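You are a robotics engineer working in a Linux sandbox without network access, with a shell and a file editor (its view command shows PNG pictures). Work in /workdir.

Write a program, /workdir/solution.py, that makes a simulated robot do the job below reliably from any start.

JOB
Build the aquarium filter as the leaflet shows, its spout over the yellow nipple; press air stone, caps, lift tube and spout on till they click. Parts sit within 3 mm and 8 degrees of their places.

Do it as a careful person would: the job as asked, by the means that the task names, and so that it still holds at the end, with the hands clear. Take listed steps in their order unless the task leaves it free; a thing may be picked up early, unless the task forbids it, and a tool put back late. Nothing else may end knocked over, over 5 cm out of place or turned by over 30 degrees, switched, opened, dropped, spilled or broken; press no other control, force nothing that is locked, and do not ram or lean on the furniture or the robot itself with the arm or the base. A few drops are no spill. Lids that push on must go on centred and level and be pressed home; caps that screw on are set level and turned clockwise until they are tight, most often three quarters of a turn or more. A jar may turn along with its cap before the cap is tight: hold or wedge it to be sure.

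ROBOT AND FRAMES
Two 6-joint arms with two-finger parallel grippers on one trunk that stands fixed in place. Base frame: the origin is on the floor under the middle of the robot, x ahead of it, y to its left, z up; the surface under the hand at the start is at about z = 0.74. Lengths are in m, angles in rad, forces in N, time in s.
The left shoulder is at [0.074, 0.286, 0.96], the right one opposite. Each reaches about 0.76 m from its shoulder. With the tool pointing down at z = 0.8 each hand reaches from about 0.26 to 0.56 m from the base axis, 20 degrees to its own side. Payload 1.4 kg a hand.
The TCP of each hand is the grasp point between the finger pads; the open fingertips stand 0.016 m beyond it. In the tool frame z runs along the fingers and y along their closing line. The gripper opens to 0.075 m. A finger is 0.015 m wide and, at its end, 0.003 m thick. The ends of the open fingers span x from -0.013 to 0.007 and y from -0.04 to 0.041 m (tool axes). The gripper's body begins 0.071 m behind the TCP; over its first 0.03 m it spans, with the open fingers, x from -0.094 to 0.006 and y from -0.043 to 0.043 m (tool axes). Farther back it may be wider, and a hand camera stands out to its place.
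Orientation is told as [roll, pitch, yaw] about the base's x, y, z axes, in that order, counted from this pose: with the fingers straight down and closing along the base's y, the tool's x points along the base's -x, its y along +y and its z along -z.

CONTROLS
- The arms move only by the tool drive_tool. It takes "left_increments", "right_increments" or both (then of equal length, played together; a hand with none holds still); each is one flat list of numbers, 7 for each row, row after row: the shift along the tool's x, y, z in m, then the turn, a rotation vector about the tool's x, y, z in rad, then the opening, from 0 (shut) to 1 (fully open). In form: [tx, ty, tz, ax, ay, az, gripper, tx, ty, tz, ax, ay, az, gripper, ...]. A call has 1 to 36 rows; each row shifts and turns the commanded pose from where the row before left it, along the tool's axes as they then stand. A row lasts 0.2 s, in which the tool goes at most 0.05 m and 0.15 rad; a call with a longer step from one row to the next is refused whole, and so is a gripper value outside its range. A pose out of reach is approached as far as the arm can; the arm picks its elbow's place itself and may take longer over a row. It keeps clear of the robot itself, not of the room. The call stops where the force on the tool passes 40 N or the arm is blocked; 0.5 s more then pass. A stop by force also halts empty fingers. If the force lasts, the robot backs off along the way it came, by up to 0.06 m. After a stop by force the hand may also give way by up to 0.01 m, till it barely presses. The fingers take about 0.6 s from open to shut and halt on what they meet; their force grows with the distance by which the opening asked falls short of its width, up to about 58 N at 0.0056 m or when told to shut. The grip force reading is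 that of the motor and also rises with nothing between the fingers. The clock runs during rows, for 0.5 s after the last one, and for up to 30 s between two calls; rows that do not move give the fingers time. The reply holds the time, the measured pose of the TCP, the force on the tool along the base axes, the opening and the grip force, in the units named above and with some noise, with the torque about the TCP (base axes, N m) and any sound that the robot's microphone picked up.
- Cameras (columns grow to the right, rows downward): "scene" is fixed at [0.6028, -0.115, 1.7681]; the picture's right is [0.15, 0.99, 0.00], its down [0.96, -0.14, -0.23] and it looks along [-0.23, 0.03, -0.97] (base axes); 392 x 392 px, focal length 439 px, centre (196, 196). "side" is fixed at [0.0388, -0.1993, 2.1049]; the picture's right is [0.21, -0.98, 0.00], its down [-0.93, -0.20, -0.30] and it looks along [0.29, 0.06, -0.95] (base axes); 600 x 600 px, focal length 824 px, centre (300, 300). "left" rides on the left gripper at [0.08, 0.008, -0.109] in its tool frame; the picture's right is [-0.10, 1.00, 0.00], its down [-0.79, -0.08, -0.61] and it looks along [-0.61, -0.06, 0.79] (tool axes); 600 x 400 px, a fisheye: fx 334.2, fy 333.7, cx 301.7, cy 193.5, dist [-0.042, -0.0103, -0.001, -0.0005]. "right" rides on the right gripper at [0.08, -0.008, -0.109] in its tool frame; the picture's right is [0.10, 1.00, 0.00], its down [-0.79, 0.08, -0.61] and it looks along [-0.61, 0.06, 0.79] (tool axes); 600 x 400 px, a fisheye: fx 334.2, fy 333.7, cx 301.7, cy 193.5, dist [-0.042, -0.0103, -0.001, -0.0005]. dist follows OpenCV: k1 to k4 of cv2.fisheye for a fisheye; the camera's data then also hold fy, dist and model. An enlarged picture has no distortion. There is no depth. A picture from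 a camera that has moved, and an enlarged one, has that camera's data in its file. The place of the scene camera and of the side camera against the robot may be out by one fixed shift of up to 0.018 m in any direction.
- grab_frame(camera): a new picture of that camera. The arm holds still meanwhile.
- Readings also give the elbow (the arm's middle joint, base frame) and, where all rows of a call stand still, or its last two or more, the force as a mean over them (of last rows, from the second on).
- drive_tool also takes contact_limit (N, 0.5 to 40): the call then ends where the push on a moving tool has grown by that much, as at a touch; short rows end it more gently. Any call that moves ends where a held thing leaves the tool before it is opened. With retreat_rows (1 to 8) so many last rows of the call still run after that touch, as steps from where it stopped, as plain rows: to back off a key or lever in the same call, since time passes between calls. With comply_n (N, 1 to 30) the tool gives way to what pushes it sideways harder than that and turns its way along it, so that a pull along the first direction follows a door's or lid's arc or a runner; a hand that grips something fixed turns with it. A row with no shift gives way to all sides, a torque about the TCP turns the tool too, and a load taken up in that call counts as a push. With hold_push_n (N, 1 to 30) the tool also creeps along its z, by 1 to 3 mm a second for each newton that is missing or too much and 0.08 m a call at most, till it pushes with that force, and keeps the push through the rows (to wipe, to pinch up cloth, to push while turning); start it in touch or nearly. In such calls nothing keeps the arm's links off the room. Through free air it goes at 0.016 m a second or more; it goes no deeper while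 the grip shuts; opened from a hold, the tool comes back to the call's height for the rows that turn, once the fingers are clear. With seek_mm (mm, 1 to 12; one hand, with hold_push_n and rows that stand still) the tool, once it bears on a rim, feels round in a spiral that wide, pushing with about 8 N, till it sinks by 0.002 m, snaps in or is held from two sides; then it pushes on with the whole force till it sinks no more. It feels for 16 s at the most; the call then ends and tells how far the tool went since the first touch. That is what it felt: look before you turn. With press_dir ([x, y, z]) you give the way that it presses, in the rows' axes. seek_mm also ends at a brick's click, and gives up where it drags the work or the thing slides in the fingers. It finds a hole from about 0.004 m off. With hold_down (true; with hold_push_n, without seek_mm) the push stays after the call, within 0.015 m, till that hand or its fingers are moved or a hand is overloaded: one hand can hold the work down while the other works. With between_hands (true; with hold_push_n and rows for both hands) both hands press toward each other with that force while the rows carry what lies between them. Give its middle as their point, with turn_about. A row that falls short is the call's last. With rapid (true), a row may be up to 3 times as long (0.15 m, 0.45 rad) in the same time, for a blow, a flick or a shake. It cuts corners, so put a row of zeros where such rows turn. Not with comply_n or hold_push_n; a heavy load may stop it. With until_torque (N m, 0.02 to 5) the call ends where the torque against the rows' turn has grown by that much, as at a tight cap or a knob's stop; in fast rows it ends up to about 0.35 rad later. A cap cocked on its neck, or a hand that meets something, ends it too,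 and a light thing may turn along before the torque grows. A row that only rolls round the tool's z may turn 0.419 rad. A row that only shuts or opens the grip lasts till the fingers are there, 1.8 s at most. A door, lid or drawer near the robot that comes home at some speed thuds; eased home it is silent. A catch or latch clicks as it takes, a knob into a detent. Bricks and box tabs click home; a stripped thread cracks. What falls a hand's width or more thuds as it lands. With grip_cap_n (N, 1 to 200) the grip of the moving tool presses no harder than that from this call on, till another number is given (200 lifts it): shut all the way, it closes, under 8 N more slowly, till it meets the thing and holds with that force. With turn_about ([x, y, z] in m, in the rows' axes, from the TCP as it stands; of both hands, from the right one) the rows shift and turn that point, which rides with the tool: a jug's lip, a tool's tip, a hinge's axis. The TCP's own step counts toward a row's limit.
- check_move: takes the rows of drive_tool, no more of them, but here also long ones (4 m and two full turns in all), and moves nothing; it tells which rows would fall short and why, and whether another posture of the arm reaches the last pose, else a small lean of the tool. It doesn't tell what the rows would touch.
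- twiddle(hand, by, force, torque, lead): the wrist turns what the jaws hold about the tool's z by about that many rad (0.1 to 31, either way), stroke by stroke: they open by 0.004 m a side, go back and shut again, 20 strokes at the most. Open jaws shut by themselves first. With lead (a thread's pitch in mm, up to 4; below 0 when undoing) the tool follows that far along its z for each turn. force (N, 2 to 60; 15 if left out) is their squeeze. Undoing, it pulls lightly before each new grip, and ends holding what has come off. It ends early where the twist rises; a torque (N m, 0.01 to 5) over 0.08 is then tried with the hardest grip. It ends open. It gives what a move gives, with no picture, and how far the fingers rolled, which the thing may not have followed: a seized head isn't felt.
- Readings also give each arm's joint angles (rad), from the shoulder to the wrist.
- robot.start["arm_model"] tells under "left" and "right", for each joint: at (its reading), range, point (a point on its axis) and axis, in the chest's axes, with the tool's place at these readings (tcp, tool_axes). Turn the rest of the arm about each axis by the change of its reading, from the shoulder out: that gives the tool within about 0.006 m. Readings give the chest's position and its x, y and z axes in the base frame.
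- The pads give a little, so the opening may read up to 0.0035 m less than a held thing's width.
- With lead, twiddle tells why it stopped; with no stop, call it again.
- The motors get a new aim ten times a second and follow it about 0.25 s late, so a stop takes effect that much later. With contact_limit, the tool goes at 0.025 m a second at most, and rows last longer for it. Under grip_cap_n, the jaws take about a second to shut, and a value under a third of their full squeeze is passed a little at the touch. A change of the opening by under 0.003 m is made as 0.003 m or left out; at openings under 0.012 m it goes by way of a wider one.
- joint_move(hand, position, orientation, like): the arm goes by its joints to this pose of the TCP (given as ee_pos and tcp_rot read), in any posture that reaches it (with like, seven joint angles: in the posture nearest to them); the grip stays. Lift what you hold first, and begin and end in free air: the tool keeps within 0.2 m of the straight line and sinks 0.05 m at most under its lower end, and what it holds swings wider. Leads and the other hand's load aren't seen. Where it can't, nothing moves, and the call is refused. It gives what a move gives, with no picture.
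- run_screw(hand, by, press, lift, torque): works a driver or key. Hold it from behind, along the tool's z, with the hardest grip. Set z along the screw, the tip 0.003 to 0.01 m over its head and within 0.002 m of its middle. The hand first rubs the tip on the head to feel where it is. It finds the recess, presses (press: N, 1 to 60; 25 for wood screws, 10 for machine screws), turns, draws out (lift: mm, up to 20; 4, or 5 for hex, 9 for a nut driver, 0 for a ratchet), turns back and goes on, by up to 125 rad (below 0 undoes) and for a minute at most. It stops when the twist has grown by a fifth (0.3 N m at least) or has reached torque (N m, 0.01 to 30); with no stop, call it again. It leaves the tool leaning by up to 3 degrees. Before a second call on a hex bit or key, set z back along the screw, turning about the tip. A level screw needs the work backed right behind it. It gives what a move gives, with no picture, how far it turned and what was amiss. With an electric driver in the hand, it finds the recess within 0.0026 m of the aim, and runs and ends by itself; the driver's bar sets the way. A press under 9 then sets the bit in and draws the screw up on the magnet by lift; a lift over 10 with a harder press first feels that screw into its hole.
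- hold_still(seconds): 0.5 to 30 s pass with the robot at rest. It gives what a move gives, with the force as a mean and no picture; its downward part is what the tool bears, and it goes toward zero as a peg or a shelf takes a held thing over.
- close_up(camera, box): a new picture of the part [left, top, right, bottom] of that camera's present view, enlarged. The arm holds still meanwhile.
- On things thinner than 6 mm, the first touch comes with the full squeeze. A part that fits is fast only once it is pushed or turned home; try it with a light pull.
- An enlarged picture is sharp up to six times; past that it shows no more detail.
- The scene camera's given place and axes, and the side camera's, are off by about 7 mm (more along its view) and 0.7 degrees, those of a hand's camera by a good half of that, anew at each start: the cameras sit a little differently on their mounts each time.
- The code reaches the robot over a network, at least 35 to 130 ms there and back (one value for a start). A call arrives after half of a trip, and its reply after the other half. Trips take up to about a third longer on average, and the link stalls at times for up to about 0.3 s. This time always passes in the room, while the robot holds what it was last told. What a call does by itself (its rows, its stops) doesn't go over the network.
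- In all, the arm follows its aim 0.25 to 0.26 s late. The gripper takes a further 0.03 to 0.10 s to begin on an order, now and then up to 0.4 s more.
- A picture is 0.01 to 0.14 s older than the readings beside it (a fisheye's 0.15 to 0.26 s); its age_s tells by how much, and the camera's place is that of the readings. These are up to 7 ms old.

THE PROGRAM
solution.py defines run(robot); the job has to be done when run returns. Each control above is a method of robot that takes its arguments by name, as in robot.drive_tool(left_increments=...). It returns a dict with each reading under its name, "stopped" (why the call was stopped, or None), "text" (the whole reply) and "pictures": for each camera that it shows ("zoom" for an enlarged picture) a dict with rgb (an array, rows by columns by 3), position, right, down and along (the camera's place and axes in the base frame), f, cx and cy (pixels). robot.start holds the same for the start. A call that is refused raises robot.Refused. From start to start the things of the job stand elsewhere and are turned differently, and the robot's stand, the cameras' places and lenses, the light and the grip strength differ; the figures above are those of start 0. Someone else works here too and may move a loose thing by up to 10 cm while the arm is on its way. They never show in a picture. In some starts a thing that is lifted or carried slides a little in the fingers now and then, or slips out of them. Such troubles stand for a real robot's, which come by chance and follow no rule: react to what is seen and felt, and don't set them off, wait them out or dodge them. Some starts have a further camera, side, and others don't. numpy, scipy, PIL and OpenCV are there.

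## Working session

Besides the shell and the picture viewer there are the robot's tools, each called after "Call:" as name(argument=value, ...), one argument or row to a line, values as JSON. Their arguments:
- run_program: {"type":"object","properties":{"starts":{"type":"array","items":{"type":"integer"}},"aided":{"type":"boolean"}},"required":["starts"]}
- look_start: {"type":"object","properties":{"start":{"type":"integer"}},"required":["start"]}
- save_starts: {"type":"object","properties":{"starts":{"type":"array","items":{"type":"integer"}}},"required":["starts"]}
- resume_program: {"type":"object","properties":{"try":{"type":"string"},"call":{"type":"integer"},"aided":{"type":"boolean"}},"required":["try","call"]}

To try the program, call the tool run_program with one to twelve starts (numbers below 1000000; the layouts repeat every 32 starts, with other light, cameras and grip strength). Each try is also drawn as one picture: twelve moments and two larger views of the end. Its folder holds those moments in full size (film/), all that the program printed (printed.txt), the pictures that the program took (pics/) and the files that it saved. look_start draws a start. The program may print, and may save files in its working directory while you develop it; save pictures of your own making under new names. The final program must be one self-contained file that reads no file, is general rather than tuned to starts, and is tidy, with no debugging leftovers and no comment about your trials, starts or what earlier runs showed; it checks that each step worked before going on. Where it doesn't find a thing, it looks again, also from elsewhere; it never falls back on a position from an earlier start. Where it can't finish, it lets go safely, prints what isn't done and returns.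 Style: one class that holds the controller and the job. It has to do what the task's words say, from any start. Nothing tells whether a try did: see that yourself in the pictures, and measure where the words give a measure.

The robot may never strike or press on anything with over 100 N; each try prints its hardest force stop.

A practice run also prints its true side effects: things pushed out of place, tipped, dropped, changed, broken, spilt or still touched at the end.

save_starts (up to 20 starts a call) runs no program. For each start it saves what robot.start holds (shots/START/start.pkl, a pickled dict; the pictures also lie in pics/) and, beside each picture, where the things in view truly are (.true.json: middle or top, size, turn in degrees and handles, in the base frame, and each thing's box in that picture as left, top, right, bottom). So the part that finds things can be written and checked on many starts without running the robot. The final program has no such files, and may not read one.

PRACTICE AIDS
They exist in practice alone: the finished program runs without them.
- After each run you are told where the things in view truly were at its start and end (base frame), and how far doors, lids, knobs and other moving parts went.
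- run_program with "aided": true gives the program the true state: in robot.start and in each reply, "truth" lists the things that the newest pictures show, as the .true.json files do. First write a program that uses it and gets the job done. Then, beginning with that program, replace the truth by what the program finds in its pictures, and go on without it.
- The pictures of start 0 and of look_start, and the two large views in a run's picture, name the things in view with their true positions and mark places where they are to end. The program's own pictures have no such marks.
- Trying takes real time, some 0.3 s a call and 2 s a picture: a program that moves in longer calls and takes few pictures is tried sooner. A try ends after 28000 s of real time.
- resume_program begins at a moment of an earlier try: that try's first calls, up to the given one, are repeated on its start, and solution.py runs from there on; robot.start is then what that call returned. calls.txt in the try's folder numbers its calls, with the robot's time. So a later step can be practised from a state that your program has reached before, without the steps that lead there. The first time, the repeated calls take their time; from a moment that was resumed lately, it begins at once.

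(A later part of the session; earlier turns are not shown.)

```bash
cd /workdir && cat src/55_look.py src/57_find.py src/60_move.py
```

```text
    # ------------------------------------------------------------ looking

    def picture(self, camera, points=None):
        """A new view; it is enlarged round the points, if any are given. None if it misses them."""
        if camera in SIDE:
            self.arms[camera].slack = None
        if points is None:
            return self.prepared(camera, self.robot.grab_frame(camera=camera)['pictures'][camera])
        whole = self.cameras[camera]
        pose = self.locate(whole.link, self.stance(camera) if camera in SIDE else None)[0]
        pixels = project(whole, moved(inverse(pose), points))
        pixels = pixels[in_picture(whole, pixels, 0)]
        if len(pixels) < 0.3 * len(points):
            return None
        size = np.array(whole.rgb.shape[1::-1])
        span = int(max(1.1 * np.ptp(pixels, axis=0).max() + 16, size[0] / 6))
        if span > 0.9 * size[1]:
            return self.picture(camera)
        corner = np.clip((pixels.min(0) + pixels.max(0) - span) / 2, 0, size - span).astype(int)
        reply = self.robot.close_up(camera=camera, box=np.append(corner, corner + span).tolist())
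        return self.prepared(camera, reply['pictures']['zoom'])

    def mosaic(self, camera):
        """A fixed camera's view of the table, pieced together from enlarged pictures."""
        whole = self.picture(camera)
        pixels = pixels_of(whole, GROUND[::8, ::8].reshape(-1, 3))
        pixels = pixels[in_picture(whole, pixels, 0)]
        zoom = np.clip(1350 * norm(whole.pose[:3, 3] - GROUND.mean((0, 1))) / whole.focal[0], 1, 4)
        size = np.array(whole.rgb.shape[1::-1])
        span = int(size.min() / zoom)
        low = np.minimum(pixels.min(0), size - span).astype(int)
        high = np.maximum(pixels.max(0).astype(int), low + span)
        focal, centre = whole.focal[0] * zoom, (whole.centre + 0.5 - low) * zoom - 0.5
        rgb = np.zeros((*((high - low) * zoom).astype(int)[::-1], 3), np.float32)
        steps = [np.linspace(a, b - span, int(np.ceil((b - a - 6) / (span - 6)))).astype(int)
                 for a, b in zip(low, high)]
        for corner in itertools.product(*steps):
            box = np.append(corner, np.add(corner, span)).tolist()
            tile = make_view(self.robot.close_up(camera=camera, box=box)['pictures']['zoom'])
            scale = focal / tile.focal
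            cv2.warpAffine(tile.rgb, np.column_stack([np.diag(scale), centre - scale * tile.centre]),
                           rgb.shape[1::-1], rgb, cv2.INTER_LINEAR, cv2.BORDER_TRANSPARENT)
        right, down, along, position = tile.pose[:3].T
        return self.prepared(camera, dict(rgb=rgb, right=right, down=down, along=along, f=focal,
                                          position=position, cx=centre[0] + 0.5, cy=centre[1] + 0.5))

    def prepared(self, camera, picture):
        """A picture as a view: tied into the estimate, and with the table's colour as white."""
        view = make_view(picture)
        view.stance = self.stance(camera) if camera in SIDE else None
        first = self.cameras.setdefault(camera, view)
        if first is view:
            view.white = table_colour(view)
            view.mount = view.pose
            if camera in SIDE:
                view.mount = inverse(forward(camera, self.arms[camera].q)) @ view.pose
        view.link = Record(pose=first.mount, index=self.errors[camera][-6:])
        self.aim_view(view)
        view.screens = [planes @ view.pose for hand in SIDE
                        for planes in self.arm_hulls(hand, hand == camera)]
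        view.rgb /= first.white
        view.traits = colour_traits(view.rgb)
        return view

    def aim_view(self, view):
        view.pose = self.locate(view.link, view.stance)[0]

    def arm_hulls(self, hand, own):
        """The convex bodies by which an arm hides things from its own camera or from another."""
        arm, tool = self.arms[hand], self.tool(hand)
        pieces = [moved(tool, corners) for corners in gripper_corners(arm.opening)]
        if own:
            return [hull_planes(corners) - (0, 0, 0, 1.5 * MM) for corners in pieces[:7]]
        joints = chain(hand, arm.q)[2]
        cube = np.array(list(itertools.product((-0.035, 0.035), repeat=3)))
        pieces += [np.vstack([a + cube, b + cube]) for a, b in zip(joints[1:4], joints[2:5])]
        return [hull_planes(corners) - (0, 0, 0, 2 * MM) for corners in pieces]

    def in_sight(self, view, points, own=None):
        """Which points the view shows, past the robot, the leaflet and the other things."""
        local, eye = moved(inverse(view.pose), points), view.pose[:3, 3]
        seen = in_picture(view, project(view, local)) & (local[:, 2] > 0.45 * norm(local, axis=1))
        if not seen.any():
            return seen
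        for planes in view.screens:
            seen &= ~hull_hides(planes, local, np.zeros(3))
        if self.leaflet:
            seen &= ~hull_hides(self.leaflet.planes, points, eye)
        for thing in self.others(own):
            seen[seen] = ~shape_hides(SHAPES[thing.kind], self.pose(thing), points[seen], eye)
        return seen

    def visible_edges(self, view, thing, pose):
        """A thing's edges that are in sight, and what share of its outline they make."""
        edges = edges_of(view, thing.kind, pose)
        seen = self.in_sight(view, moved(pose, edges['at'] + 0.3 * MM * edges['out']), thing)
        shown = seen[edges['outline']]
        return edges[seen], shown.mean() if shown.sum() >= 10 else 0.0

    def all_edges(self, view, things):
        edges = np.zeros(0, EDGE_POINT)
        for thing in things:
            pose = self.pose(thing)
            edges = np.append(edges, moved_edges(pose, self.visible_edges(view, thing, pose)[0]))
        return edges

    def fit(self, view, thing, pose, covariance):
        """Fits a thing to the view near a pose; None if too little of it is in sight."""
        edges, share = self.visible_edges(view, thing, pose)
        if share < 0.3 and edges['outline'].sum() < 70:
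            return None
        covariance = 4 * covariance + np.diag([0.5 * MM] * 3 + [0.004] * 3) ** 2
        across = (view.pose[:3, :2].T @ pose[:3, :3]
                  @ np.hstack([np.eye(3), -skew(edges['at'].mean(0))]))
        doubt = min(np.sqrt(np.trace(across @ covariance @ across.T)), 0.016)
        if doubt > 3.5 * MM:
            step = max(1.2 * MM, doubt / 8)
            poses = nudged(pose, view.pose[:3, :2].T, [round(doubt / step)] * 2, step)
            scores = outline_scores(view, poses, edges, step)
            offset = (poses[scores.argmax()] - pose)[:3, 3] @ view.pose[:3, :2]
            pose = pose @ twist(covariance @ across.T
                                @ np.linalg.solve(across @ covariance @ across.T, offset))
        leash = tether(np.eye(4), [5 * MM] * 3 + [0.06] * 3, edges['at'].mean(0))
        leash[5, 5] += 1e8 * (thing.kind not in ('base', 'spout'))
        fit = fit_edges(view, pose, edges, np.linalg.inv(covariance) + leash, min(doubt, 1.5 * MM))
        fit.share = share
        return fit

    def observe(self, view, things):
        """Measures the things in a view and updates the estimate; the view keeps the fits."""
        self.sightings = [old for old in self.sightings if old.camera[0] is not view.link]
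        view.fits, fresh = {}, []
        for thing in things:
            fit = self.fit(view, thing, self.pose(thing), self.uncertainty(view, thing))
            if fit:
                view.fits[id(thing)] = fit
                fresh.append(Record(camera=(view.link, view.stance), part=self.anchor(thing), fit=fit))
        self.sightings += [sighting for sighting in fresh if sighting.fit.match > GOOD_MATCH]
        self.solve()
        self.aim_view(view)
        for sighting in fresh:
            sighting.fit.strain = norm(self.misfit(sighting)[0]) ** 2

    def register(self, view):
        """Ties in a view whose camera may still be some degrees and centimetres off."""
        if not self.things:
            self.discover([view])
        guess, turn, edges = view.pose, np.eye(4), self.all_edges(view, self.things)
        if edges['outline'].sum() < 30:
            return
        for reach, step, gap in ((0.16, 0.02, 6 * MM), (0.02, 0.007, 3 * MM)):
            pans = np.arange(-reach, reach + step / 2, step)
            turns = np.array([twist([0, 0, *pan]) for pan in itertools.product(
                (-step, 0, step), pans, pans, np.arange(-2, 3) * 2 * step)])
            scores = outline_scores(view, guess @ turns @ inverse(guess), edges, gap, 160)
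            edges = moved_edges(guess @ turns[scores.argmax()] @ inverse(guess), edges)
            turn = turns[scores.argmax()] @ turn
        view.pose = guess @ inverse(turn)
        self.observe(view, self.things)
        self.observe(view, self.things)


    # ------------------------------------------------------------ finding the parts

    def missing(self):
        return [kind for kind in SHAPES if sum(thing.kind == kind for thing in self.things)
                < (len(STEPS[kind].sides) if kind in STEPS else 1)]

    def vacant(self, kind, spot):
        radius = SHAPES[kind][-1].profile[:, 0].max()
        return all(norm(self.skin(thing) - spot, axis=1).min() > 0.8 * radius for thing in self.things)

    def candidates(self, views, kind):
        """Poses at which the views seem to show a part of this kind, each with a rating."""
        spots, found = colour_spots(views, kind)[:60], []
        shown = np.transpose([self.in_sight(view, spots) for view in views])
        spots = [(spot, list(itertools.compress(views, seen))) for spot, seen in zip(spots, shown)
                 if seen.any() and self.vacant(kind, spot)]
        for spot, showing in spots[:7]:
            showing.sort(key=lambda view: norm(view.pose[:3, 3] - spot) / view.focal[0])
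            for pose, likelihood in likely_poses(showing[0], kind, spot):
                fits = []
                for view in showing[:5]:
                    pose = fits[0].pose if fits else pose
                    hold = tether(pose, resting_spread(pose, MM if fits else 2 * MM, 0.05), spot)
                    fits += filter(None, [self.fit(view, Record(kind=kind), pose, np.linalg.inv(hold))])
                if fits:
                    found.append(Record(kind=kind, pose=fits[0].pose,
                                        rating=likelihood * mean_rating(fits)))
        return found

    def discover(self, views):
        """Adds the missing parts that the views show, the plainest first."""
        count = None
        while count != len(self.things):
            count, kinds = len(self.things), self.missing()
            found = [one for kind in (['base'] if 'base' in kinds else kinds)
                     for one in self.candidates(views, kind) if one.rating > GOOD_RATING]
            for one in sorted(found, key=lambda one: -one.rating):
                middle = moved(one.pose, middle_of(SHAPES[one.kind][-1]))
                if one.kind in self.missing() and self.vacant(one.kind, middle):
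                    self.add_thing(one.kind, one.pose)

    def account(self, views):
        """Drops the things that the views don't bear out, and adds those that they show."""
        self.review(views)
        for thing in self.loose():
            fits = fits_of(views, [thing])
            if fits and mean_rating(fits) < GOOD_RATING:
                self.forget(thing)
        if self.missing():
            self.discover(views)
            self.review(views)

    def find_filter(self, view):
        """Finds the base with all that is built on it, after it has been shifted."""
        pose = self.pose(self.base)
        edges = moved_edges(inverse(pose), self.all_edges(view, self.assembly()))
        grids = np.array([nudged(pose @ frame(rz(angle)), np.eye(3)[:2], (30, 30), 4 * MM)
                          for angle in np.linspace(-1.4, 1.4, 29)])
        scores = np.array([outline_scores(view, poses, edges, 4 * MM) for poses in grids])
        self.lay(self.base, grids.reshape(-1, 4, 4)[scores.argmax()], 5 * MM)
        self.review([view, view])

    def review(self, views):
        for view in views:
            self.aim_view(view)
            self.observe(view, self.things)

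    def forget(self, thing):
        self.things = self.others(thing)
        self.placed = {seat: other for seat, other in self.placed.items() if other is not thing}

    def take_stock(self, thorough):
        """Looks over the table with the fixed cameras and, if need be, with the hands' cameras."""
        for hand in SIDE:
            self.park(hand)
        views = [self.mosaic(camera) for camera in self.fixed_cameras]
        for view in views:
            if self.leaflet and view.link.index[0] in self.registered:
                self.review([view])
            else:
                self.register(view)
                self.registered.add(view.link.index[0])
            if support(view, *self.assembly()) < POOR_MATCH:
                self.find_filter(view)
        if not thorough:
            self.account(views)
        if thorough or self.missing():
            self.account(views + self.survey('left') + self.survey('right'))
        self.sum_up()
    # ------------------------------------------------------------ moving

    def note(self, reply):
        for hand, arm in self.arms.items():
            arm.q, arm.opening = read_joints(reply, hand), reply[hand + '_gripper_width']
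            arm.force = np.array(reply[hand + '_contact_force'])
        self.clicks += any(sound in reply['text'] for sound in ('snap', 'click'))
        self.thuds += 'thud' in reply['text']
        return reply

    def joint_errors(self, hand, q, heading=0.0):
        return error_causes(hand, q, heading) @ (USUAL_ERRORS + self.values[self.errors[hand][6:30]])

    def joints_for(self, hand, tool):
        """The joint readings at which the tool truly has this pose."""
        true = backward(hand, inverse(self.arm_mount(hand)) @ tool)
        q = true - self.values[self.errors[hand][6:12]]
        return true - self.joint_errors(hand, q) if joint_room(q) > 0 else q

    def tool_at(self, hand, q):
        return self.arm_mount(hand) @ forward(hand, q + self.joint_errors(hand, q))

    def play(self, hand, q, heading):
        """How far the links trail the motors after a move with this heading."""
        return self.joint_errors(hand, q) - self.joint_errors(hand, q, heading)

    def posture(self, hand):
        arm = self.arms[hand]
        return arm.q - self.play(hand, arm.q, arm.heading)

    def relax(self):
        """Makes the places where the arms stand their commanded poses."""
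        for hand, arm in self.arms.items():
            arm.aim, tool = arm.q, forward(hand, arm.q)
            turn = Rotation.from_matrix(tool[:3, :3] @ FINGERS_DOWN).as_euler('xyz')
            self.note(self.robot.joint_move(hand=hand, position=tool[:3, 3].tolist(),
                                            orientation=turn.tolist()))

    def drive(self, hand, aims, opening=None, **options):
        """Commands these joint angles, one set a row; False if a loose grip cut the move short."""
        arm = self.arms[hand]
        arm.order = arm.order if opening is None else opening
        aims = [q for a, b in zip([arm.aim, *aims], aims)
                for q in joint_line(a, b, int(0.76 * row_count(hand, a, b)) + 1)]
        for first in range(0, len(aims), 36):
            batch = [arm.aim, *aims[first:first + 36]]
            rows = [[*tool_step(hand, a, b), arm.order / WIDEST] for a, b in zip(batch, batch[1:])]
            options[hand + '_increments'] = np.ravel(rows).tolist()
            reply = self.note(self.robot.drive_tool(**options))
            arm.aim = batch[-1]
            if reply['stopped']:
                self.relax()
                if 'left the tool' in reply['stopped']:
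                    return False
                raise RuntimeError(f"the {hand} arm {reply['stopped']}")
        return True

    def follow(self, hand, path, speed=1.0, opening=None, free=True, restarts=12):
        """Runs smoothly through joint angles, with each joint led by what friction holds back."""
        arm = self.arms[hand]
        path = np.clip([self.posture(hand), *path], JOINT_LOW - (0, 0, 0.1, 0, 0, 0), JOINT_HIGH)
        lengths = np.array([row_count(hand, a, b) + 1e-9 for a, b in zip(path, path[1:])])
        count = int(lengths.sum() / speed + 2.5)
        pace = np.minimum(np.minimum(np.arange(1, count + 1), np.arange(count, 0, -1)), 2.5)
        rows = np.transpose([np.interp(np.cumsum(pace) / pace.sum() * lengths.sum(),
                                       np.append(0, np.cumsum(lengths)), joint) for joint in path.T])
        lead, last, heading, aims = arm.aim - arm.q, path[0], arm.heading, []
        for q in [*rows, rows[-1]]:
            turning = abs(q - last) > 0.0008
            heading, last = np.where(turning, np.sign(q - last), heading), np.where(turning, q, last)
            change = np.where(last == path[0], arm.lag.mean(0), np.where(heading > 0, *arm.lag)) - lead
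            lead = lead + change / max(1, abs(change).sum() / 0.035)
            aims.append(q + self.play(hand, q, heading) + lead)
        before, arm.push = arm.q, 0.0
        if not self.drive(hand, aims, opening):
            rest = path[min(norm(path - arm.q, axis=1).argmin() + 1, len(path) - 1):]
            if not restarts:
                raise RuntimeError(f'the {hand} hand keeps losing its grip')
            return self.follow(hand, rest, speed, opening, free, restarts - 1)
        far = np.ptp(path, axis=0) > 0.02
        went = np.where(abs(arm.q - before) > 0.0005, arm.q - before, 0)
        arm.heading = np.where(far, heading, np.clip(arm.heading + went / PLAY, -1, 1))
        for lag, sign in zip(arm.lag, (1, -1)):
            ran = (heading == sign) & (last != path[0]) & free
            felt = sign * np.clip(sign * (arm.aim - arm.q), -FRICTION_LAG, 3 * FRICTION_LAG)
            lag[ran] += 0.35 * (felt - lag)[ran]

    def straight(self, hand, goal, speed=0.5, free=True):
        start = self.tool(hand)
        step = untwist(inverse(start) @ goal)
        count = int(norm(step[:3]) / 0.01 + norm(step[3:]) / 0.1) + 1
        slack = self.posture(hand) - self.joints_for(hand, start)
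        self.follow(hand, [self.joints_for(hand, start @ twist(step * (i + 1) / count)) + slack
                           for i in range(count)], speed, free=free)

    def settle(self, hand, goal, tolerance, point=np.zeros(3), height_matters=1.0):
        """Goes straight to a pose and corrects till a point of the tool frame is at its place.

        The wrist makes the small corrections where it can, as it sticks less than the arm.
        """
        if joint_room(self.joints_for(hand, goal)) < -0.03:
            raise RuntimeError(f'the {hand} hand cannot reach its place')
        weights = np.array([1, 1, height_matters])
        self.straight(hand, goal, 0.3)
        for attempt in range(12):
            place, q = moved(self.tool(hand), point), self.posture(hand)
            miss = (moved(goal, point) - place) * weights
            if norm(miss) < tolerance * (1 + attempt / 8):
                break
            slope = weights[:, None] * point_jacobian(hand, q + self.joint_errors(hand, q), place)
            slope[:, :3] = 0
            turn = np.linalg.solve(slope.T @ slope + 0.03 ** 2 * np.eye(6), slope.T @ miss)
            if norm(turn) < 0.02 and norm(miss - slope @ turn) < 0.8 * tolerance * (1 + attempt / 8):
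                self.follow(hand, [q + 0.9 * turn])
            else:
                self.straight(hand, goal, 0.3)
        if norm(miss) > 5 * MM + tolerance:
            raise RuntimeError(f'the {hand} hand does not get to its place')
        return norm(miss)

    def set_fingers(self, hand, opening, **options):
        for _ in range(4):
            if self.drive(hand, [self.arms[hand].aim] * 4, opening, **options):
                break

    def obstacles(self, hand, own=None, parked=False, more=()):
        """Points on all that a hand has to keep off, each with an extra distance to keep."""
        clouds = [(self.skin(thing), 0) for thing in self.others(own) if thing.hand != hand]
        clouds += [(points, 0) for points in more]
        if self.leaflet:
            clouds.append((self.leaflet.points, 6 * MM))
        other = OTHER[hand]
        q = PARKED[other] if parked else self.arms[other].q
        joints, tool = chain(other, q)[2], self.tool_at(other, q)
        clouds += [(np.linspace(a, b, 6), 0.05) for a, b in zip(joints[1:4], joints[2:5])]
        clouds.append((moved(tool, np.vstack(gripper_corners(self.arms[other].opening))), 0.02))
        return Record(points=np.vstack([points for points, _ in clouds]),
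                      pads=np.concatenate([np.full(len(points), pad) for points, pad in clouds]))

    def route_room(self, hand, path, world, opening):
        """The room round the hand and its load along a path, as the fingers go to an opening."""
        arm, load = self.arms[hand], self.held(hand)
        corners = np.vstack(gripper_corners(opening))
        if load:
            hold = inverse(self.tool(hand)) @ self.pose(load)
            corners = np.vstack([corners, moved(hold, SKIN[load.kind])])
        rooms = []
        for i, q in enumerate(path):
            tool, gape = self.tool_at(hand, q), np.interp(i, (0, 4), (arm.opening, opening))
            rooms.append(min(hand_room(hand, q, tool, gape, world), free_height(tool, corners)))
            if load:
                rooms[-1] = min(rooms[-1], part_room(load.kind, tool @ hold, world))
        return np.array(rooms)

    def route(self, hand, goal, opening):
        """The shortest of some detours to the goal's joint angles that keeps off everything."""
        start, world = self.arms[hand].q, self.obstacles(hand)

        def detours(q):
            tool = self.tool_at(hand, q)
            lifted = [np.clip(self.joints_for(hand, raised(tool @ shift(0, 0, -back), up)),
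                              JOINT_LOW, JOINT_HIGH)
                      for up, back in ((0.03, 0), (0.07, 0), (0.13, 0), (0.05, 0.06))]
            drawn_in = np.append(q[0], PARKED[hand][1:])
            return [[q], *([q, via] for via in lifted), [q, drawn_in], [q, lifted[1], drawn_in]]

        routes = [a + b[::-1] for a, b in itertools.product(detours(start), detours(goal))]
        best = -np.inf, None
        for stops in sorted(routes, key=lambda stops: norm(np.diff(stops, axis=0), axis=1).sum()):
            path = [start] + [q for a, b in zip(stops, stops[1:])
                              for q in joint_line(a, b, int(norm(b - a) / 0.06) + 1)]
            rooms = self.route_room(hand, path, world, opening)
            tcp = np.array([forward(hand, q)[:3, 3] for q in path])
            wanted = np.minimum(*(rooms[end] - 2 * MM + 0.15 * norm(tcp - tcp[end], axis=1)
                                  for end in (0, -1)))
            best = max(best, ((rooms - np.minimum(wanted, 0.02)).min(), path), key=lambda b: b[0])
            if best[0] >= 0:
                break
        if best[0] < -0.015:
            raise RuntimeError(f'no free way for the {hand} hand')
        return best[1][1:]

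    def travel(self, hand, goal, opening=None):
        arm = self.arms[hand]
        if abs(goal - arm.q).max() > 0.02:
            self.follow(hand, self.route(hand, goal, opening or arm.opening), opening=opening)
        elif opening:
            self.set_fingers(hand, opening)

    def back_off(self, hand):
        """Draws the open hand away from what it has let go of, along the roomiest line."""
        tool, world = self.tool(hand), self.obstacles(hand)

        def merit(goal):
            path = [self.joints_for(hand, pose) for pose in np.linspace(tool, goal, 7)[1:]]
            rooms = np.minimum(self.route_room(hand, path, world, self.arms[hand].opening), 0.015)
            return rooms.mean() + rooms.min() + 0.1 * goal[2, 3] + min(joint_room(path[-1]), 0) / 10

        goals = [tool @ shift(*ry(angle)[2] * -HOVER) for angle in np.linspace(-1.6, 1.6, 11)]
        self.straight(hand, max(goals, key=merit))

    def park(self, hand):
        if abs(PARKED[hand] - self.arms[hand].q).max() > 0.1:
            self.travel(hand, PARKED[hand])
```

```bash
cd /workdir && cat src/65_plan.py src/70_work.py
```

```text
    # ------------------------------------------------------------ choosing grips

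    def seat(self, kind, side):
        return self.pose(self.base) @ shift(0, side * POST_SPACING, STEPS[kind].seat)

    def strains(self, hand, tools):
        q = backward(hand, inverse(self.arm_mount(hand)) @ tools)
        return strain(q - self.joint_errors(hand, PARKED[hand]))

    def site(self, kind, pose, worlds, seated=False, anew=False):
        """A place where a part is taken or left, with the least cost of each hand, grip and spin.

        Obstacles are reckoned with later, for the few choices that come into question.
        """
        step, grips = STEPS[kind], GRIPS[kind]
        tools = pose @ np.array([grip.poses for grip in grips])
        down, lean = -tools[..., 2, 2], abs(tools[..., 2, 1])
        if seated:
            rise = step.depth + 0.015
            usable = (down > 0.3) & (lean < 0.3) if anew else down > -0.1
            extra = (1.5 if step.clicks else 0.5) * (1 - down)
        else:
            rise = HOVER
            heights = np.array([free_height(spun, grip.corners) for spun, grip in zip(tools, grips)])
            usable = (heights > 1.2 * MM) & (down > 0.5) & (lean < 0.72)
            extra = 4 * lean + np.exp(-abs(heights) / (2 * MM))
        floors = {hand: np.full(usable.shape, np.inf) for hand in SIDE}
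        for hand, floor in floors.items():
            floor[usable] = extra[usable] + 0.65 * sum(
                self.strains(hand, raised(tools[usable], up)) for up in (0, rise))
        return Record(kind=kind, pose=pose, worlds=worlds, seated=seated, anew=anew, rise=rise,
                      floors=floors, ways={},
                      least={hand: floor.min(1) for hand, floor in floors.items()})

    def table_cost(self, site, way):
        """What tight room adds to the cost of a way to take or to leave a resting part."""
        corners = way.grip.corners
        if moved(way.tool, corners)[:, 0].min() < 0.15:
            return np.inf
        room = free_height(way.tool, corners[corners[:, 2] < -0.02])
        for up in (0, 0.02, HOVER):
            room = min(room, self.room_at(way.hand, raised(way.tool, up), way.gape,
                                          site.worlds[way.hand]))
            if room < 2 * MM:
                return np.inf
        return 2 * np.exp(-room / (5 * MM))

    def seat_cost(self, site, way):
        """The like at a seat. A part that slides down a post may be let go somewhat above it."""
        grip, clicks, best = way.grip, STEPS[site.kind].clicks, np.inf
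        for fall in np.arange(0, MM if clicks else min(0.06, site.rise - 0.035), 0.004):
            if best < 30 * fall:
                break
            tool = raised(way.tool, fall)
            room = free_height(tool, grip.corners)
            for opening in (way.gape, grip.width):
                if room > 2.5 * MM:
                    room = min(room, self.room_at(way.hand, tool, opening, site.worlds[way.hand]))
            cost = 30 * fall + 1.5 * np.exp(-room / (4 * MM)) if room > 2.5 * MM else np.inf
            if cost < best:
                best, way.fall = cost, fall
        if clicks and best < np.inf:
            limit = press_limit(way.hand, self.joints_for(way.hand, way.tool), site.pose[:3, 3])
            best += (0.3 if site.anew else 0.03) * (FULL_PRESS - limit)
        return best

    def room_at(self, hand, tool, opening, world):
        return hand_room(hand, self.joints_for(hand, tool), tool, opening, world)

    def best_way(self, site, hand, index):
        """The best spin for one hand and one grip at a site."""
        if (hand, index) not in site.ways:
            grip, floors = GRIPS[site.kind][index], site.floors[hand][index]
            best = Record(cost=np.inf)
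            for spin, gape in itertools.product(np.argsort(floors), GAPES):
                floor = floors[spin] + 50 * (GAPES[0] - gape)
                if floor < best.cost - 0.1:
                    way = Record(hand=hand, index=index, grip=grip, hold=grip.poses[spin],
                                 tool=site.pose @ grip.poses[spin], fall=0.0,
                                 gape=min(grip.width + gape, WIDEST))
                    way.cost = floor + (self.seat_cost if site.seated else self.table_cost)(site, way)
                    best = min(best, way, key=COST)
            site.ways[hand, index], site.least[hand][index] = best, best.cost
        return site.ways[hand, index]

    def best_move(self, sites, limit=np.inf):
        """The cheapest hand and grip that serve at all of the sites, if one is under the limit."""
        best = Record(cost=np.inf)
        for count, (floor, hand, index) in enumerate(move_floors(sites)):
            if floor >= min(limit, best.cost - 0.1 - 0.01 * count):
                break
            cost, ways = GRIPS[sites[0].kind][index].cost, []
            for site in sites:
                if cost < min(limit, best.cost):
                    ways.append(self.best_way(site, hand, index))
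                    cost += ways[-1].cost
            if cost < min(limit, best.cost):
                best = Record(take=ways[0], leave=ways[-1], goal=sites[-1], cost=cost)
        return best

    def worlds(self, thing, in_turn=False):
        """Each hand's obstacles; in the thing's turn, with all that is built in before it."""
        before = list(STEPS)[:list(STEPS).index(thing.kind)] if in_turn else []
        more = [moved(self.seat(kind, side), SKIN[kind])
                for kind in before for side in STEPS[kind].sides if (kind, side) not in self.placed]
        return {hand: self.obstacles(hand, thing, True, more) for hand in SIDE}

    def taking_cost(self, thing, in_turn=False):
        return self.best_move([self.site(thing.kind, self.pose(thing), self.worlds(thing, in_turn))]).cost

    def stops(self, kind, worlds):
        return [self.site(kind, rest, worlds) for place in self.spare_places(worlds['left'])
                for rest in rest_poses(kind, place) if part_room(kind, rest, worlds['left']) > 0.012]

    def plan(self, thing, side, aside=False):
        """How to take a thing and where to: its seat or else a handier resting place."""
        worlds = self.worlds(thing, in_turn=True)
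        origin = self.site(thing.kind, self.pose(thing), self.worlds(thing))
        goal = self.site(thing.kind, self.seat(thing.kind, side), worlds, seated=True)
        best = Record(cost=np.inf) if aside else self.best_move([origin, goal])
        if best.cost <= 4 + self.best_move([origin]).cost:
            return best
        stops = self.stops(thing.kind, worlds)
        stops.sort(key=lambda stop: move_floors([stop, goal])[0][0] + move_floors([origin, stop])[0][0])
        for stop in stops:
            first = move_floors([origin, stop])[0][0] + 2
            onward = self.best_move([stop, goal], best.cost - 0.3 - first if first < np.inf else 0)
            if onward.cost < np.inf:
                move = self.best_move([origin, stop], best.cost - onward.cost - 2)
                move.cost += onward.cost + 2
                best = min(best, move, key=COST)
        for stop in stops:
            if best.cost == np.inf:
                best = self.best_move([origin, stop])
        return best

    def spare_places(self, world):
        """Free places on the table round the base, the roomiest first."""
        places = moved(self.pose(self.base), np.array(list(itertools.product(
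            np.arange(-0.16, 0.09, 0.03), np.arange(-0.27, 0.28, 0.03), [0]))))
        places = places[abs(places[:, 1]) < 0.22]
        low = world.points[world.points[:, 2] < TABLE + 0.06, :2]
        rooms = [min(norm(low - place[:2], axis=1).min(), 0.09) - 0.1 * norm(place[:2] - (0.36, 0))
                 for place in places]
        chosen = []
        for place in places[np.argsort(rooms)[::-1]]:
            if len(chosen) < 8 and all(norm(place - other) > 0.05 for other in chosen):
                chosen.append(place)
        return chosen

    # ------------------------------------------------------------ looking from here and there

    def look(self, camera, points=None):
        view = self.picture(camera, points) or self.picture(camera)
        self.observe(view, self.things)
        return view

    def survey(self, hand):
        """Looks over the table from several postures, which teaches the arm's errors."""
        side, views = SIDE[hand], []
        middle = self.pose(self.base)[1, 3] / 2 if self.things else 0.0
        for x, y, z, heading, tilt, lean in SURVEY:
            turn = rz(side * heading) @ ry(-tilt) @ rx(side * lean) @ FINGERS_DOWN
            q = self.joints_for(hand, frame(turn, (x, middle + side * y, TABLE + z)))
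            self.travel(hand, np.clip(q, JOINT_LOW + 0.1, JOINT_HIGH - 0.1), WIDEST)
            views.append(self.picture(hand))
            self.register(views[-1])
        self.park(hand)
        return views

    def face(self, hand, points, own=None, apart=()):
        """Brings a hand's camera to where it sees most of the points, and not as these eyes do."""
        whole, world, middle = self.cameras[hand], self.obstacles(hand), points.mean(0)
        points = points[::len(points) // 40 + 1]
        hulls, corners = self.arm_hulls(OTHER[hand], False), np.vstack(gripper_corners(WIDEST))
        best = np.inf, self.arms[hand].q
        for heading, dip, distance in itertools.product(
                np.radians(np.arange(-140, 141, 20)), (0.4, 0.7, 1.0, 1.3), (0.22, 0.3, 0.4)):
            turn = rz(heading) @ ry(dip - 0.91) @ FINGERS_DOWN
            tool = frame(turn, middle - turn @ moved(whole.mount, distance * UP))
            q, pose = self.joints_for(hand, tool), tool @ whole.mount
            cost = strain(q) + 3 * distance + 0.5 * dip + sum(
                (pose[:3, 2] @ (middle - eye) / norm(middle - eye)) ** 4 for eye in apart)
            if (cost < best[0] and free_height(tool, corners) > 0.05
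                    and moved(tool, corners)[:, 0].min() > 0.15
                    and hand_room(hand, q, tool, WIDEST, world) > 0.029):
                view = Record(**{**vars(whole), 'pose': pose,
                                 'screens': [planes @ pose for planes in hulls]})
                cost += 3 * (1 - self.in_sight(view, points, own).mean())
                best = min(best, (cost, q), key=lambda choice: choice[0])
        self.travel(hand, best[1], WIDEST)

    # ------------------------------------------------------------ handling

    def lose(self, thing, why):
        self.forget(thing)
        raise RuntimeError(f'the {thing.kind} {why}')

    def seek(self, view, thing, grids, spread):
        """Where a view doubts a thing, tries it at other poses and keeps the one that fits best."""
        if support(view, thing) < GOOD_MATCH:
            match, link = GOOD_MATCH, thing.link
            for pose in [self.pose(thing), *best_of(view, thing.kind, grids, 2 * MM)]:
                self.expect(thing, pose, spread, thing.hand, thing.built)
                fit = self.fit(view, thing, pose, self.uncertainty(view, thing))
                if fit and fit.match > match:
                    match, link = fit.match, thing.link
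            thing.link = link
            self.observe(view, self.things)

    def check_resting(self, thing, view):
        """Follows a loose thing that was nudged, and gives up one that is gone."""
        pose = self.pose(thing)
        grids = [nudged(frame(rz(angle) @ pose[:3, :3], pose[:3, 3]), np.eye(3)[:2], (8, 8), 2 * MM)
                 for angle in np.linspace(-0.4, 0.4, 9)]
        self.seek(view, thing, grids, resting_spread(pose, 3 * MM, 0.06))
        if support(view, thing) < POOR_MATCH:
            self.lose(thing, 'is not where it was')

    def check_filter(self, view):
        for doubt in (2 * MM, 6 * MM):
            if support(view, *self.assembly()) < GOOD_MATCH:
                self.lay(self.base, self.pose(self.base), doubt)
                self.observe(view, self.things)
        if support(view, *self.assembly()) < POOR_MATCH:
            raise RuntimeError('the base is not where it was')

    def check_target(self, thing, view):
        """Makes sure that a thing and its neighbours are where the hand expects them."""
        self.check_filter(view)
        for other in self.loose():
            near = norm((self.pose(other) - self.pose(thing))[:3, 3]) < 0.2
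            if other is thing or near and support(view, other) < 0.1:
                self.check_resting(other, view)

    def grasp(self, thing, way):
        hand, arm, step = way.hand, self.arms[way.hand], STEPS[thing.kind]

        def target():
            return spun_like(thing.kind, self.pose(thing), way.tool @ inverse(way.hold)) @ way.hold

        self.park(OTHER[hand])
        self.travel(hand, self.joints_for(hand, raised(target(), HOVER)), way.gape)
        for height, tolerance, points in ((0.018, 3 * MM, None), (0.005, 2 * MM, self.skin(thing))):
            self.check_target(thing, self.look(hand, points))
            if self.room_at(hand, target(), way.gape, self.obstacles(hand, thing)) < -MM:
                raise RuntimeError(f'the {thing.kind} is hemmed in')
            self.settle(hand, raised(target(), height), tolerance)
        self.settle(hand, target(), MM)
        if step.squeeze:
            self.set_fingers(hand, 0, grip_cap_n=step.squeeze)
        else:
            self.set_fingers(hand, way.grip.width - SQUASH, grip_cap_n=200)
            arm.order = arm.opening
        if not -6.5 * MM < arm.opening - way.grip.width < 3 * MM:
            self.lose(thing, 'was missed')
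        off = untwist(inverse(self.tool(hand)) @ target()) * (1, 0, 1, 0, 1, 0)
        self.expect(thing, self.tool(hand) @ twist(off) @ inverse(way.hold),
                    (MM, 0.4 * MM, MM, 0.015, 0.02, 0.015), hand)
        thing.way = way

    def take(self, thing, way):
        self.grasp(thing, way)
        self.rise(way.hand)
        self.measure_hold(thing, way.hand)

    def rise(self, hand, height=HOVER):
        self.straight(hand, raised(self.tool(hand), height))

    def gripped(self, thing):
        return self.arms[thing.hand].opening > 0.6 * thing.way.grip.width

    def measure_hold(self, thing, camera, more=np.zeros((0, 3))):
        """Looks how a thing sits in the fingers, where it may have slid or turned."""
        if not self.gripped(thing):
            self.lose(thing, 'slipped out')
        view, tool = self.look(camera, np.vstack([self.skin(thing), more])), self.tool(thing.hand)
        if camera == thing.hand and support(view, thing) < POOR_MATCH:
            view = self.look(camera, np.vstack([self.skin(thing) + aside for aside in (-0.015, 0.015)]))
        hold = inverse(tool) @ self.pose(thing)
        grids = [nudged(tool @ frame(ry(angle)) @ hold, tool.T[0:3:2, :3], (8, 8), 2 * MM)
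                 for angle in np.linspace(-1, 1, 21)]
        self.seek(view, thing, grids, (3 * MM, 0.5 * MM, 3 * MM, 0.02, 0.08, 0.02))
        if camera == thing.hand and support(view, thing) < POOR_MATCH:
            raise RuntimeError(f'the {thing.kind} is not seen in the hand')
        return view

    def grip_index(self, thing):
        """The planned grip that is most like the way in which a thing is held now."""
        hold = inverse(self.pose(thing)) @ self.tool(thing.hand)
        gaps = [norm((grip.poses - hold) * (1, 1, 1, 40), axis=(1, 2)).min()
                for grip in GRIPS[thing.kind]]
        gaps[thing.way.index] -= 0.15
        return int(np.argmin(gaps))

    def tool_to_put(self, thing, pose):
        """The tool's pose that brings the thing in it to a pose, with the least spin."""
        now = self.pose(thing)
        return spun_like(thing.kind, pose, now) @ inverse(now) @ self.tool(thing.hand)

    def bring(self, thing, pose, tolerance):
        foot = (inverse(self.tool(thing.hand)) @ self.pose(thing))[:3, 3]
        return self.settle(thing.hand, self.tool_to_put(thing, pose), tolerance, foot, 0.3)

    def put_down(self, thing, way, rest):
        hand = thing.hand
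        self.travel(hand, self.joints_for(hand, raised(way.tool, HOVER)))
        self.look(hand)
        self.bring(thing, raised(rest, 0.006), 3 * MM)
        self.straight(hand, self.tool_to_put(thing, raised(rest, -MM)), free=False)
        pose = self.pose(thing)
        self.set_fingers(hand, way.gape)
        self.lay(thing, frame(rest[:3, :3], (*pose[:2, 3], rest[2, 3])), 5 * MM)
        self.back_off(hand)
        self.check_resting(thing, self.look(hand))

    def put_away(self, thing):
        """Frees a hand by putting its thing down at a spare place."""
        hand, place = thing.hand, self.pose(thing)[:3, 3] - self.pose(self.base)[:3, 3]
        self.park(OTHER[hand])
        if norm(place[:2]) < POST_SPACING + 0.015:
            self.rise(hand, max(STEPS[thing.kind].entry + 0.015 - place[2], MM))
        best, rest, index = Record(cost=np.inf), None, self.grip_index(thing)
        for stop in self.stops(thing.kind, self.worlds(thing)):
            if stop.least[hand][index] < best.cost:
                way = self.best_way(stop, hand, index)
                best, rest = (way, stop.pose) if way.cost < best.cost else (best, rest)
        if rest is None:
            raise RuntimeError(f'there is no place for the {thing.kind}')
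        self.put_down(thing, best, rest)

    def lean(self, hand, point, force):
        """Pushes a point of the hand straight down with this force, and not at all sideways."""
        arm, mount = self.arms[hand], self.arm_mount(hand)
        slope = point_jacobian(hand, arm.q + self.joint_errors(hand, arm.q),
                               moved(inverse(mount), point))
        arm.push = -force * mount[2, :3] @ slope
        self.drive(hand, joint_line(arm.aim, arm.q + arm.push / STIFFNESS, 3))
```

```bash
cd /workdir && cat src/80_build.py; cat dev/x5.py; cat dev/hooks.py; cat dev/mis.sh dev/lg.sh
```

```text
    # ------------------------------------------------------------ building a part in

    def over_seat(self, thing, side):
        return (inverse(self.seat(thing.kind, side)) @ self.pose(thing))[2, 3]

    def line_up(self, thing, side, second_opinion):
        """Brings a held part just over what it goes on, by one hand's camera or by both."""
        hand, kind, depth = thing.hand, thing.kind, STEPS[thing.kind].depth
        self.bring(thing, raised(self.seat(kind, side), depth + 0.008), 1.5 * MM)
        zone = moved(raised(self.seat(kind, side), depth - 0.025), SKIN[kind][SKIN[kind][:, 2] < 0.04])
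        view = self.measure_hold(thing, hand, zone)
        if second_opinion:
            self.face(OTHER[hand], zone + 0.02 * UP, thing, [view.pose[:3, 3]])
            self.look(OTHER[hand])
            self.measure_hold(thing, OTHER[hand], zone)
        self.bring(thing, raised(self.seat(kind, side), depth + 0.003),
                   0.5 * MM if second_opinion else MM)

    def lower(self, thing, side, height):
        """Lets a held part down to a height over its seat; False if it catches on the way."""
        hand, step, nudges = thing.hand, STEPS[thing.kind], 0
        while self.over_seat(thing, side) > height + 1.5 * MM and nudges < 6:
            start = self.over_seat(thing, side)
            goal = max(start - (0.005 if start > step.depth - 0.008 else 0.02), height - MM)
            self.straight(hand, self.tool_to_put(thing, raised(self.seat(thing.kind, side), goal)),
                          0.3, free=False)
            stand = self.over_seat(thing, side)
            if start - stand < 0.3 * (start - goal):
                nudges += 1
                for force in (3, 7, 0):
                    self.lean(hand, self.pose(thing)[:3, 3], force)
                if stand - self.over_seat(thing, side) < MM:
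                    break
        return self.over_seat(thing, side) < height + 4.5 * MM

    def set_on(self, thing, site, side):
        """Puts a held part on at its site, as far down as it goes without force."""
        hand, step = thing.hand, STEPS[thing.kind]
        for attempt in range(3):
            index = self.grip_index(thing)
            way = self.best_way(site, hand, index)
            if way.cost == np.inf:
                break
            self.travel(hand, self.joints_for(hand, raised(way.tool, site.rise)))
            self.check_filter(self.look(hand))
            self.measure_hold(thing, hand)
            if self.grip_index(thing) != index:
                continue
            self.line_up(thing, side, step.clicks or attempt > 0)
            self.lower(thing, side, max(step.depth - 0.008, way.fall))
            self.measure_hold(thing, hand)
            if self.over_seat(thing, side) < step.depth - 3.5 * MM:
                if self.lower(thing, side, way.fall) or self.clicks or not step.clicks:
                    return way
            self.rise(hand, site.rise - self.over_seat(thing, side))
            self.park(OTHER[hand])
        raise RuntimeError(f'the {thing.kind} does not go on')

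    def press(self, thing):
        """Pushes a held part down till it clicks; only lightly where the arm stands badly for it."""
        hand = thing.hand
        most = press_limit(hand, self.arms[hand].q, self.pose(thing)[:3, 3])
        self.set_fingers(hand, 0, grip_cap_n=200)
        for force in np.linspace(10, most, 5) if most > 0.7 * FULL_PRESS else [8]:
            if not self.clicks:
                self.lean(hand, self.pose(thing)[:3, 3], force)
        self.lean(hand, self.pose(thing)[:3, 3], 0)

    def suppose_on(self, thing, side, height=0.0):
        self.expect(thing, raised(self.seat(thing.kind, side), height), SEATED_SPREAD, built=True)
        self.placed[thing.kind, side] = thing

    def leave_on(self, thing, way, side):
        self.set_fingers(way.hand, way.gape)
        self.lay(self.base, self.pose(self.base), 2 * MM)
        self.suppose_on(thing, side)
        self.back_off(way.hand)

    def inspect(self, thing, side, hand, match=POOR_MATCH):
        """Looks where a part sits on the base, from elsewhere if need be; True if in its seat."""
        view, eyes, step = self.look(hand), [], STEPS[thing.kind]
        self.check_filter(view)
        if step.clicks and self.clicks:
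            return True
        while not support(view, thing) > GOOD_MATCH and len(eyes) < 2:
            eyes.append(view.pose[:3, 3])
            self.park(OTHER[hand])
            self.face(hand, self.skin(thing), thing, eyes)
            view = self.look(hand)
        grids = [raised(self.seat(thing.kind, side), height)[None]
                 for height in np.arange(0, step.depth + 0.004, 0.003)]
        self.seek(view, thing, grids, SEATED_SPREAD)
        if not support(view, thing) > match:
            self.lose(thing, 'is not on the base')
        return not step.clicks and self.over_seat(thing, side) < 2.5 * MM

    def build_in(self, kind, side):
        """Does the next thing that brings a part of this kind home on one side; True once it is."""
        self.sum_up()
        thing = self.placed.get((kind, side))
        if thing:
            site = self.site(kind, self.seat(kind, side), self.worlds(thing), seated=True, anew=True)
            move = self.best_move([site])
            if move.cost == np.inf:
                raise RuntimeError(f'no hand can push the {kind} home')
            self.grasp(thing, move.take)
            self.lower(thing, side, move.leave.fall)
        elif kind in self.missing():
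            thing = self.add_thing(kind, self.seat(kind, side))
            self.suppose_on(thing, side)
            return self.inspect(thing, side, 'left' if side > 0 else 'right', GOOD_MATCH)
        else:
            thing = max((thing for thing in self.loose() if thing.kind == kind),
                        key=lambda thing: side * self.pose(thing)[:3, 3] @ self.pose(self.base)[:3, 1])
            move = self.plan(thing, side)
            if move.cost == np.inf:
                return self.make_room(thing)
            self.take(thing, move.take)
            if not move.goal.seated:
                self.put_down(thing, move.leave, move.goal.pose)
                return False
            move.leave = self.set_on(thing, move.goal, side)
        if STEPS[kind].clicks:
            self.press(thing)
        self.leave_on(thing, move.leave, side)
        return self.inspect(thing, side, move.leave.hand)

    def move_aside(self, thing):
        move = self.plan(thing, STEPS[thing.kind].sides[0], aside=True)
        if move.cost < np.inf:
            self.take(thing, move.take)
            self.put_down(thing, move.leave, move.goal.pose)
        return move.cost < np.inf

    def make_room(self, thing):
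        """Moves away the nearest neighbour of a part that no hand can take."""
        def distance(other):
            return norm((self.pose(other) - self.pose(thing))[:3, 3])

        if not any(self.move_aside(other) for other in sorted(self.loose(), key=distance)[1:]
                   if distance(other) < 0.13):
            self.lose(thing, 'is out of reach')
        return False

    def clear_behind(self):
        """Fetches out the parts that the growing filter would wall in."""
        if 'base' in self.missing():
            raise RuntimeError('the base is not found')
        for thing in self.loose():
            later = self.taking_cost(thing, in_turn=True)
            if later > 4 and later > self.taking_cost(thing) + 1.5:
                self.move_aside(thing)
        return True

    # ------------------------------------------------------------ the job

    def free_hands(self):
        for hand, arm in self.arms.items():
            thing = self.held(hand)
            if thing and self.gripped(thing):
                self.put_away(thing)
            elif thing or self.tool(hand)[2, 3] < TABLE + 0.2:
                self.forget(thing)
                self.set_fingers(hand, min(arm.opening + GAPES[1], WIDEST))
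                self.back_off(hand)

    def persist(self, action, *arguments, upset=False):
        """Repeats an action till it reports success, and sets things straight after a mishap."""
        for _ in range(ATTEMPTS):
            try:
                if upset:
                    self.free_hands()
                    self.take_stock(thorough=not self.things or self.thuds)
                upset = self.thuds = False
                if action(*arguments):
                    return True
            except (RuntimeError, self.robot.Refused) as trouble:
                print(f'Trying again: {trouble}.')
                upset = True
        return False

    def withdraw(self):
        self.free_hands()
        for hand in SIDE:
            self.park(hand)
        return True

    def build(self):
        self.relax()
        seats = [(kind, side) for kind, step in STEPS.items() for side in step.sides]
        going = self.persist(self.clear_behind, upset=True)
        while going and seats:
            self.clicks = 0
            going = self.persist(self.build_in, *seats[0])
            seats = seats[going:]
        self.persist(self.withdraw)
        print('Not done: ' + ', '.join(kind for kind, _ in seats) if seats else 'The filter is built.')


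def run(robot):
    FilterBuilder(robot).build()
RESUME=None
def P(s,t): return (s.pose(t)[:3,3]-(0,0,TABLE))*1e3
def REL(s,t): return (inverse(s.pose(s.base))@s.pose(t))[:3,3]*1e3
def print(*a): log('PRINT',*a)
@wrap('plan')
def _(s,go,thing,side,aside=False):
    t=time.time();m=go()
    if m.cost<np.inf: log('PLAN',thing.kind,side,P(s,thing),'cost %.1f'%m.cost,m.take.hand,'seat' if m.goal.seated else 'RELAY %s'%(m.goal.pose[:3,3]*1e3),'tilts',np.degrees(np.arccos([-m.take.tool[2,2],-m.leave.tool[2,2]])),'fall',m.leave.fall,'w %.1f'%(m.take.grip.width*1e3),'%.1fs'%(time.time()-t))
    else: log('PLAN',thing.kind,side,P(s,thing),'NONE')
    return m
@wrap('lean')
def _(s,go,hand,point,force,*a,**k):
    r=go();t=s.held(hand);log('  lean %.0f'%force,REL(s,t) if t else '','F',s.arms[hand].force,'clicks',s.clicks);return r
@wrap('lower')
def _(s,go,thing,side,height):
    a=REL(s,thing);r=go();log('  lower',thing.kind,a,'->',REL(s,thing),'tilt',np.degrees(s.pose(thing)[:2,2]),'over %.1f'%(s.over_seat(thing,side)*1e3),r);return r
@wrap('grasp')
def _(s,go,thing,way):
    r=go();log('  grasp',thing.kind,way.hand,'w %.1f'%(s.arms[way.hand].opening*1e3));return r
@wrap('inspect')
def _(s,go,thing,side,*a,**k):
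    r=go();log('INSPECT',thing.kind,side,REL(s,thing),r);return r
@wrap('take_stock')
def _(s,go,*a,**k):
    log('STOCK',a,k);r=go();KEEP[0]=False;log('STOCK done; missing',s.missing(),' '.join('%s%s'%(t.kind,P(s,t).round()) for t in s.things if not t.built));return r
@wrap('mosaic')
def _(s,go,camera):
    v=go();cv2.imwrite('m%03d_%s.jpg'%(CALLS[1],camera),draw(v,[(t.kind,s.pose(t)) for t in s.things],1,190));return v
@wrap('persist')
def _(s,go,action,*a,**k):
    if a and not(RESUME and a==s.at): s.at=a;s.sum_up();save(s,a[0][:5].replace(' ','')+str(a[1]))
    return go()
def run(robot):
    robot=Spy(robot)
    try:
        if RESUME:
            B=load(robot,RESUME)
            seats=[(kind,side) for kind,step in STEPS.items() for side in step.sides]
            for seat in seats[seats.index(B.at):][:COUNT]:
                B.clicks=0
                if not B.persist(B.build_in,*seat): break
            B.persist(B.withdraw)
        else: FilterBuilder(robot).build()
    except Exception: log(traceback.format_exc());builtins.print('EXCEPTION')
    log('END')
COUNT=99

import pickle,time,glob,json,os,traceback
np.set_printoptions(precision=1,suppress=True,linewidth=190)
LOG=open('log.txt','w');REPL=open('replies.pkl','wb');T0=time.time();CALLS=[0,0]
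import builtins
def log(*a): builtins.print('[%d p%d %.0fs]'%(CALLS[0],CALLS[1],time.time()-T0),*a,file=LOG,flush=True)
class Spy:
    def __init__(s,r): s.r=r;s.start=r.start;s.Refused=r.Refused;s.truth=r.start.get('truth');s.last=r.start
    def __getattr__(s,n):
        def f(**k):
            r=getattr(s.r,n)(**k);CALLS[0]+=1;CALLS[1]+=bool(r.get('pictures'))
            pickle.dump((CALLS[0],n,k,{**r,'truth':None,'pictures':{c:{a:b for a,b in p.items() if a!='rgb'} for c,p in (r.get('pictures') or {}).items()}}),REPL);REPL.flush()
            if r.get('truth'): s.truth=r['truth']
            if 'time' in r: s.last=r
            ex=[l for l in r['text'].split('\n') if not l.startswith(('left_','right_','time','chest','left joints','right joints','stops so far'))]
            if r.get('stopped') or ex and not r.get('pictures'): log('   TEXT',n,r.get('stopped'),ex)
            return r
        return f
def wrap(name):
    old=getattr(FilterBuilder,name)
    def deco(f): setattr(FilterBuilder,name,lambda s,*a,**k:f(s,lambda:old(s,*a,**k),*a,**k))
    return deco
@wrap('look')
def _(s,go,camera,points=None,**k):
    A=s.tool(camera) if camera in SIDE else np.eye(4);v=go()
    if v is None: log('look',camera,'none');return v
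    d=((s.tool(camera) if camera in SIDE else A)-A)[:3,3]*1e3
    log('look',camera,d,' '.join('%s%s:%.2f/%.0f%%/%.0f'%('*' if t.hand else '+' if t.built else '',t.kind[:4],f.match,f.share*100,f.strain) for t in s.things for f in [v.fits.get(id(t))] if f and (t.hand or t is s.base or f.match<.5 or f.strain>25 or points is not None and not t.built)))
    cv2.imwrite('v%03d.jpg'%CALLS[1],draw(v,[(t.kind,s.pose(t)) for t in s.things],1,190));return v
@wrap('settle')
def _(s,go,*a,**k):
    n=CALLS[0];r=go();log('  settle tol %.1f miss %.1f in %d'%(a[2]*1e3,r*1e3,CALLS[0]-n));return r
def save(s,tag):
    r=s.robot;s.robot=None;s.posterior.factor=None;s.cameras={c:Record(**{**vars(v),'rgb':np.zeros(v.rgb.shape[:2]+(0,)),'traits':None}) for c,v in s.cameras.items()};pickle.dump((vars(s),CALLS),open('ck_%s.pkl'%tag,'wb'));s.robot=r;log('CHECKPOINT',tag)
def load(robot,path):
    s=FilterBuilder.__new__(FilterBuilder);d,c=pickle.load(open(path,'rb'));vars(s).update(d);CALLS[:]=c;s.robot=robot;return s
def rel_truth(s,kind):
    s.robot.grab_frame(camera='scene');L=fix_truth(s.robot.truth);b=np.array([t for t in L if 'base' in t['name']][0]['centre']);b[2]=.74
    return [((np.array(t['centre'])-b)*1e3,t['tilt'],t['foot_top_z']) for t in L if NAMES[t['name']]==kind and norm((t['centre']-b)[:2])<.075],b*1e3
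VIEWS=open('views.pkl','wb');KEEP=[True]
@wrap('prepared')
def _(s,go,camera,picture):
    if KEEP[0]: pickle.dump((camera,{**picture,'rgb':cv2.imencode('.png',np.uint8(np.round(picture['rgb'])))[1]},{h:(a.q,a.heading,a.opening) for h,a in s.arms.items()}),VIEWS);VIEWS.flush()
    return go()
#!/bin/bash
# mishaps per run
for d in /workdir/runs/$1*; do echo "== $(basename $d) $(tail -1 $d/log.txt | cut -c1-40)"; grep -E "PRINT|thud|Traceback|Error|RELAY|force on|blocked|INSPECT.*False" $d/log.txt | sed -E 's/ p[0-9]+ [0-9]+s\]/]/; s/PRINT (Trying again: )?//; s/ +TEXT drive_tool//; s/PLAN ([a-z ]+) .*RELAY.*/relay \1/; s/INSPECT ([a-z ]+) .*/unseated \1/' | cut -c1-90 | awk '{k=$0; sub(/^\[[0-9]+\]/,"",k); if(k!=p)printf "%s ",$0; else printf "+"; p=k}'; echo; done
#!/bin/bash
awk -F'[[ ]' -v a=$2 -v b=$3 '$2>=a && $2<=b' /workdir/runs/$1*/log.txt | grep -v 'stops so far: ., the hardest at .. N.\]$' | sed -E 's/; the commanded pose.*//; s/TEXT drive_tool stopped in//; s/ [0-9]+s\]/]/; s/ +/ /g' | cut -c1-${4:-190}
```

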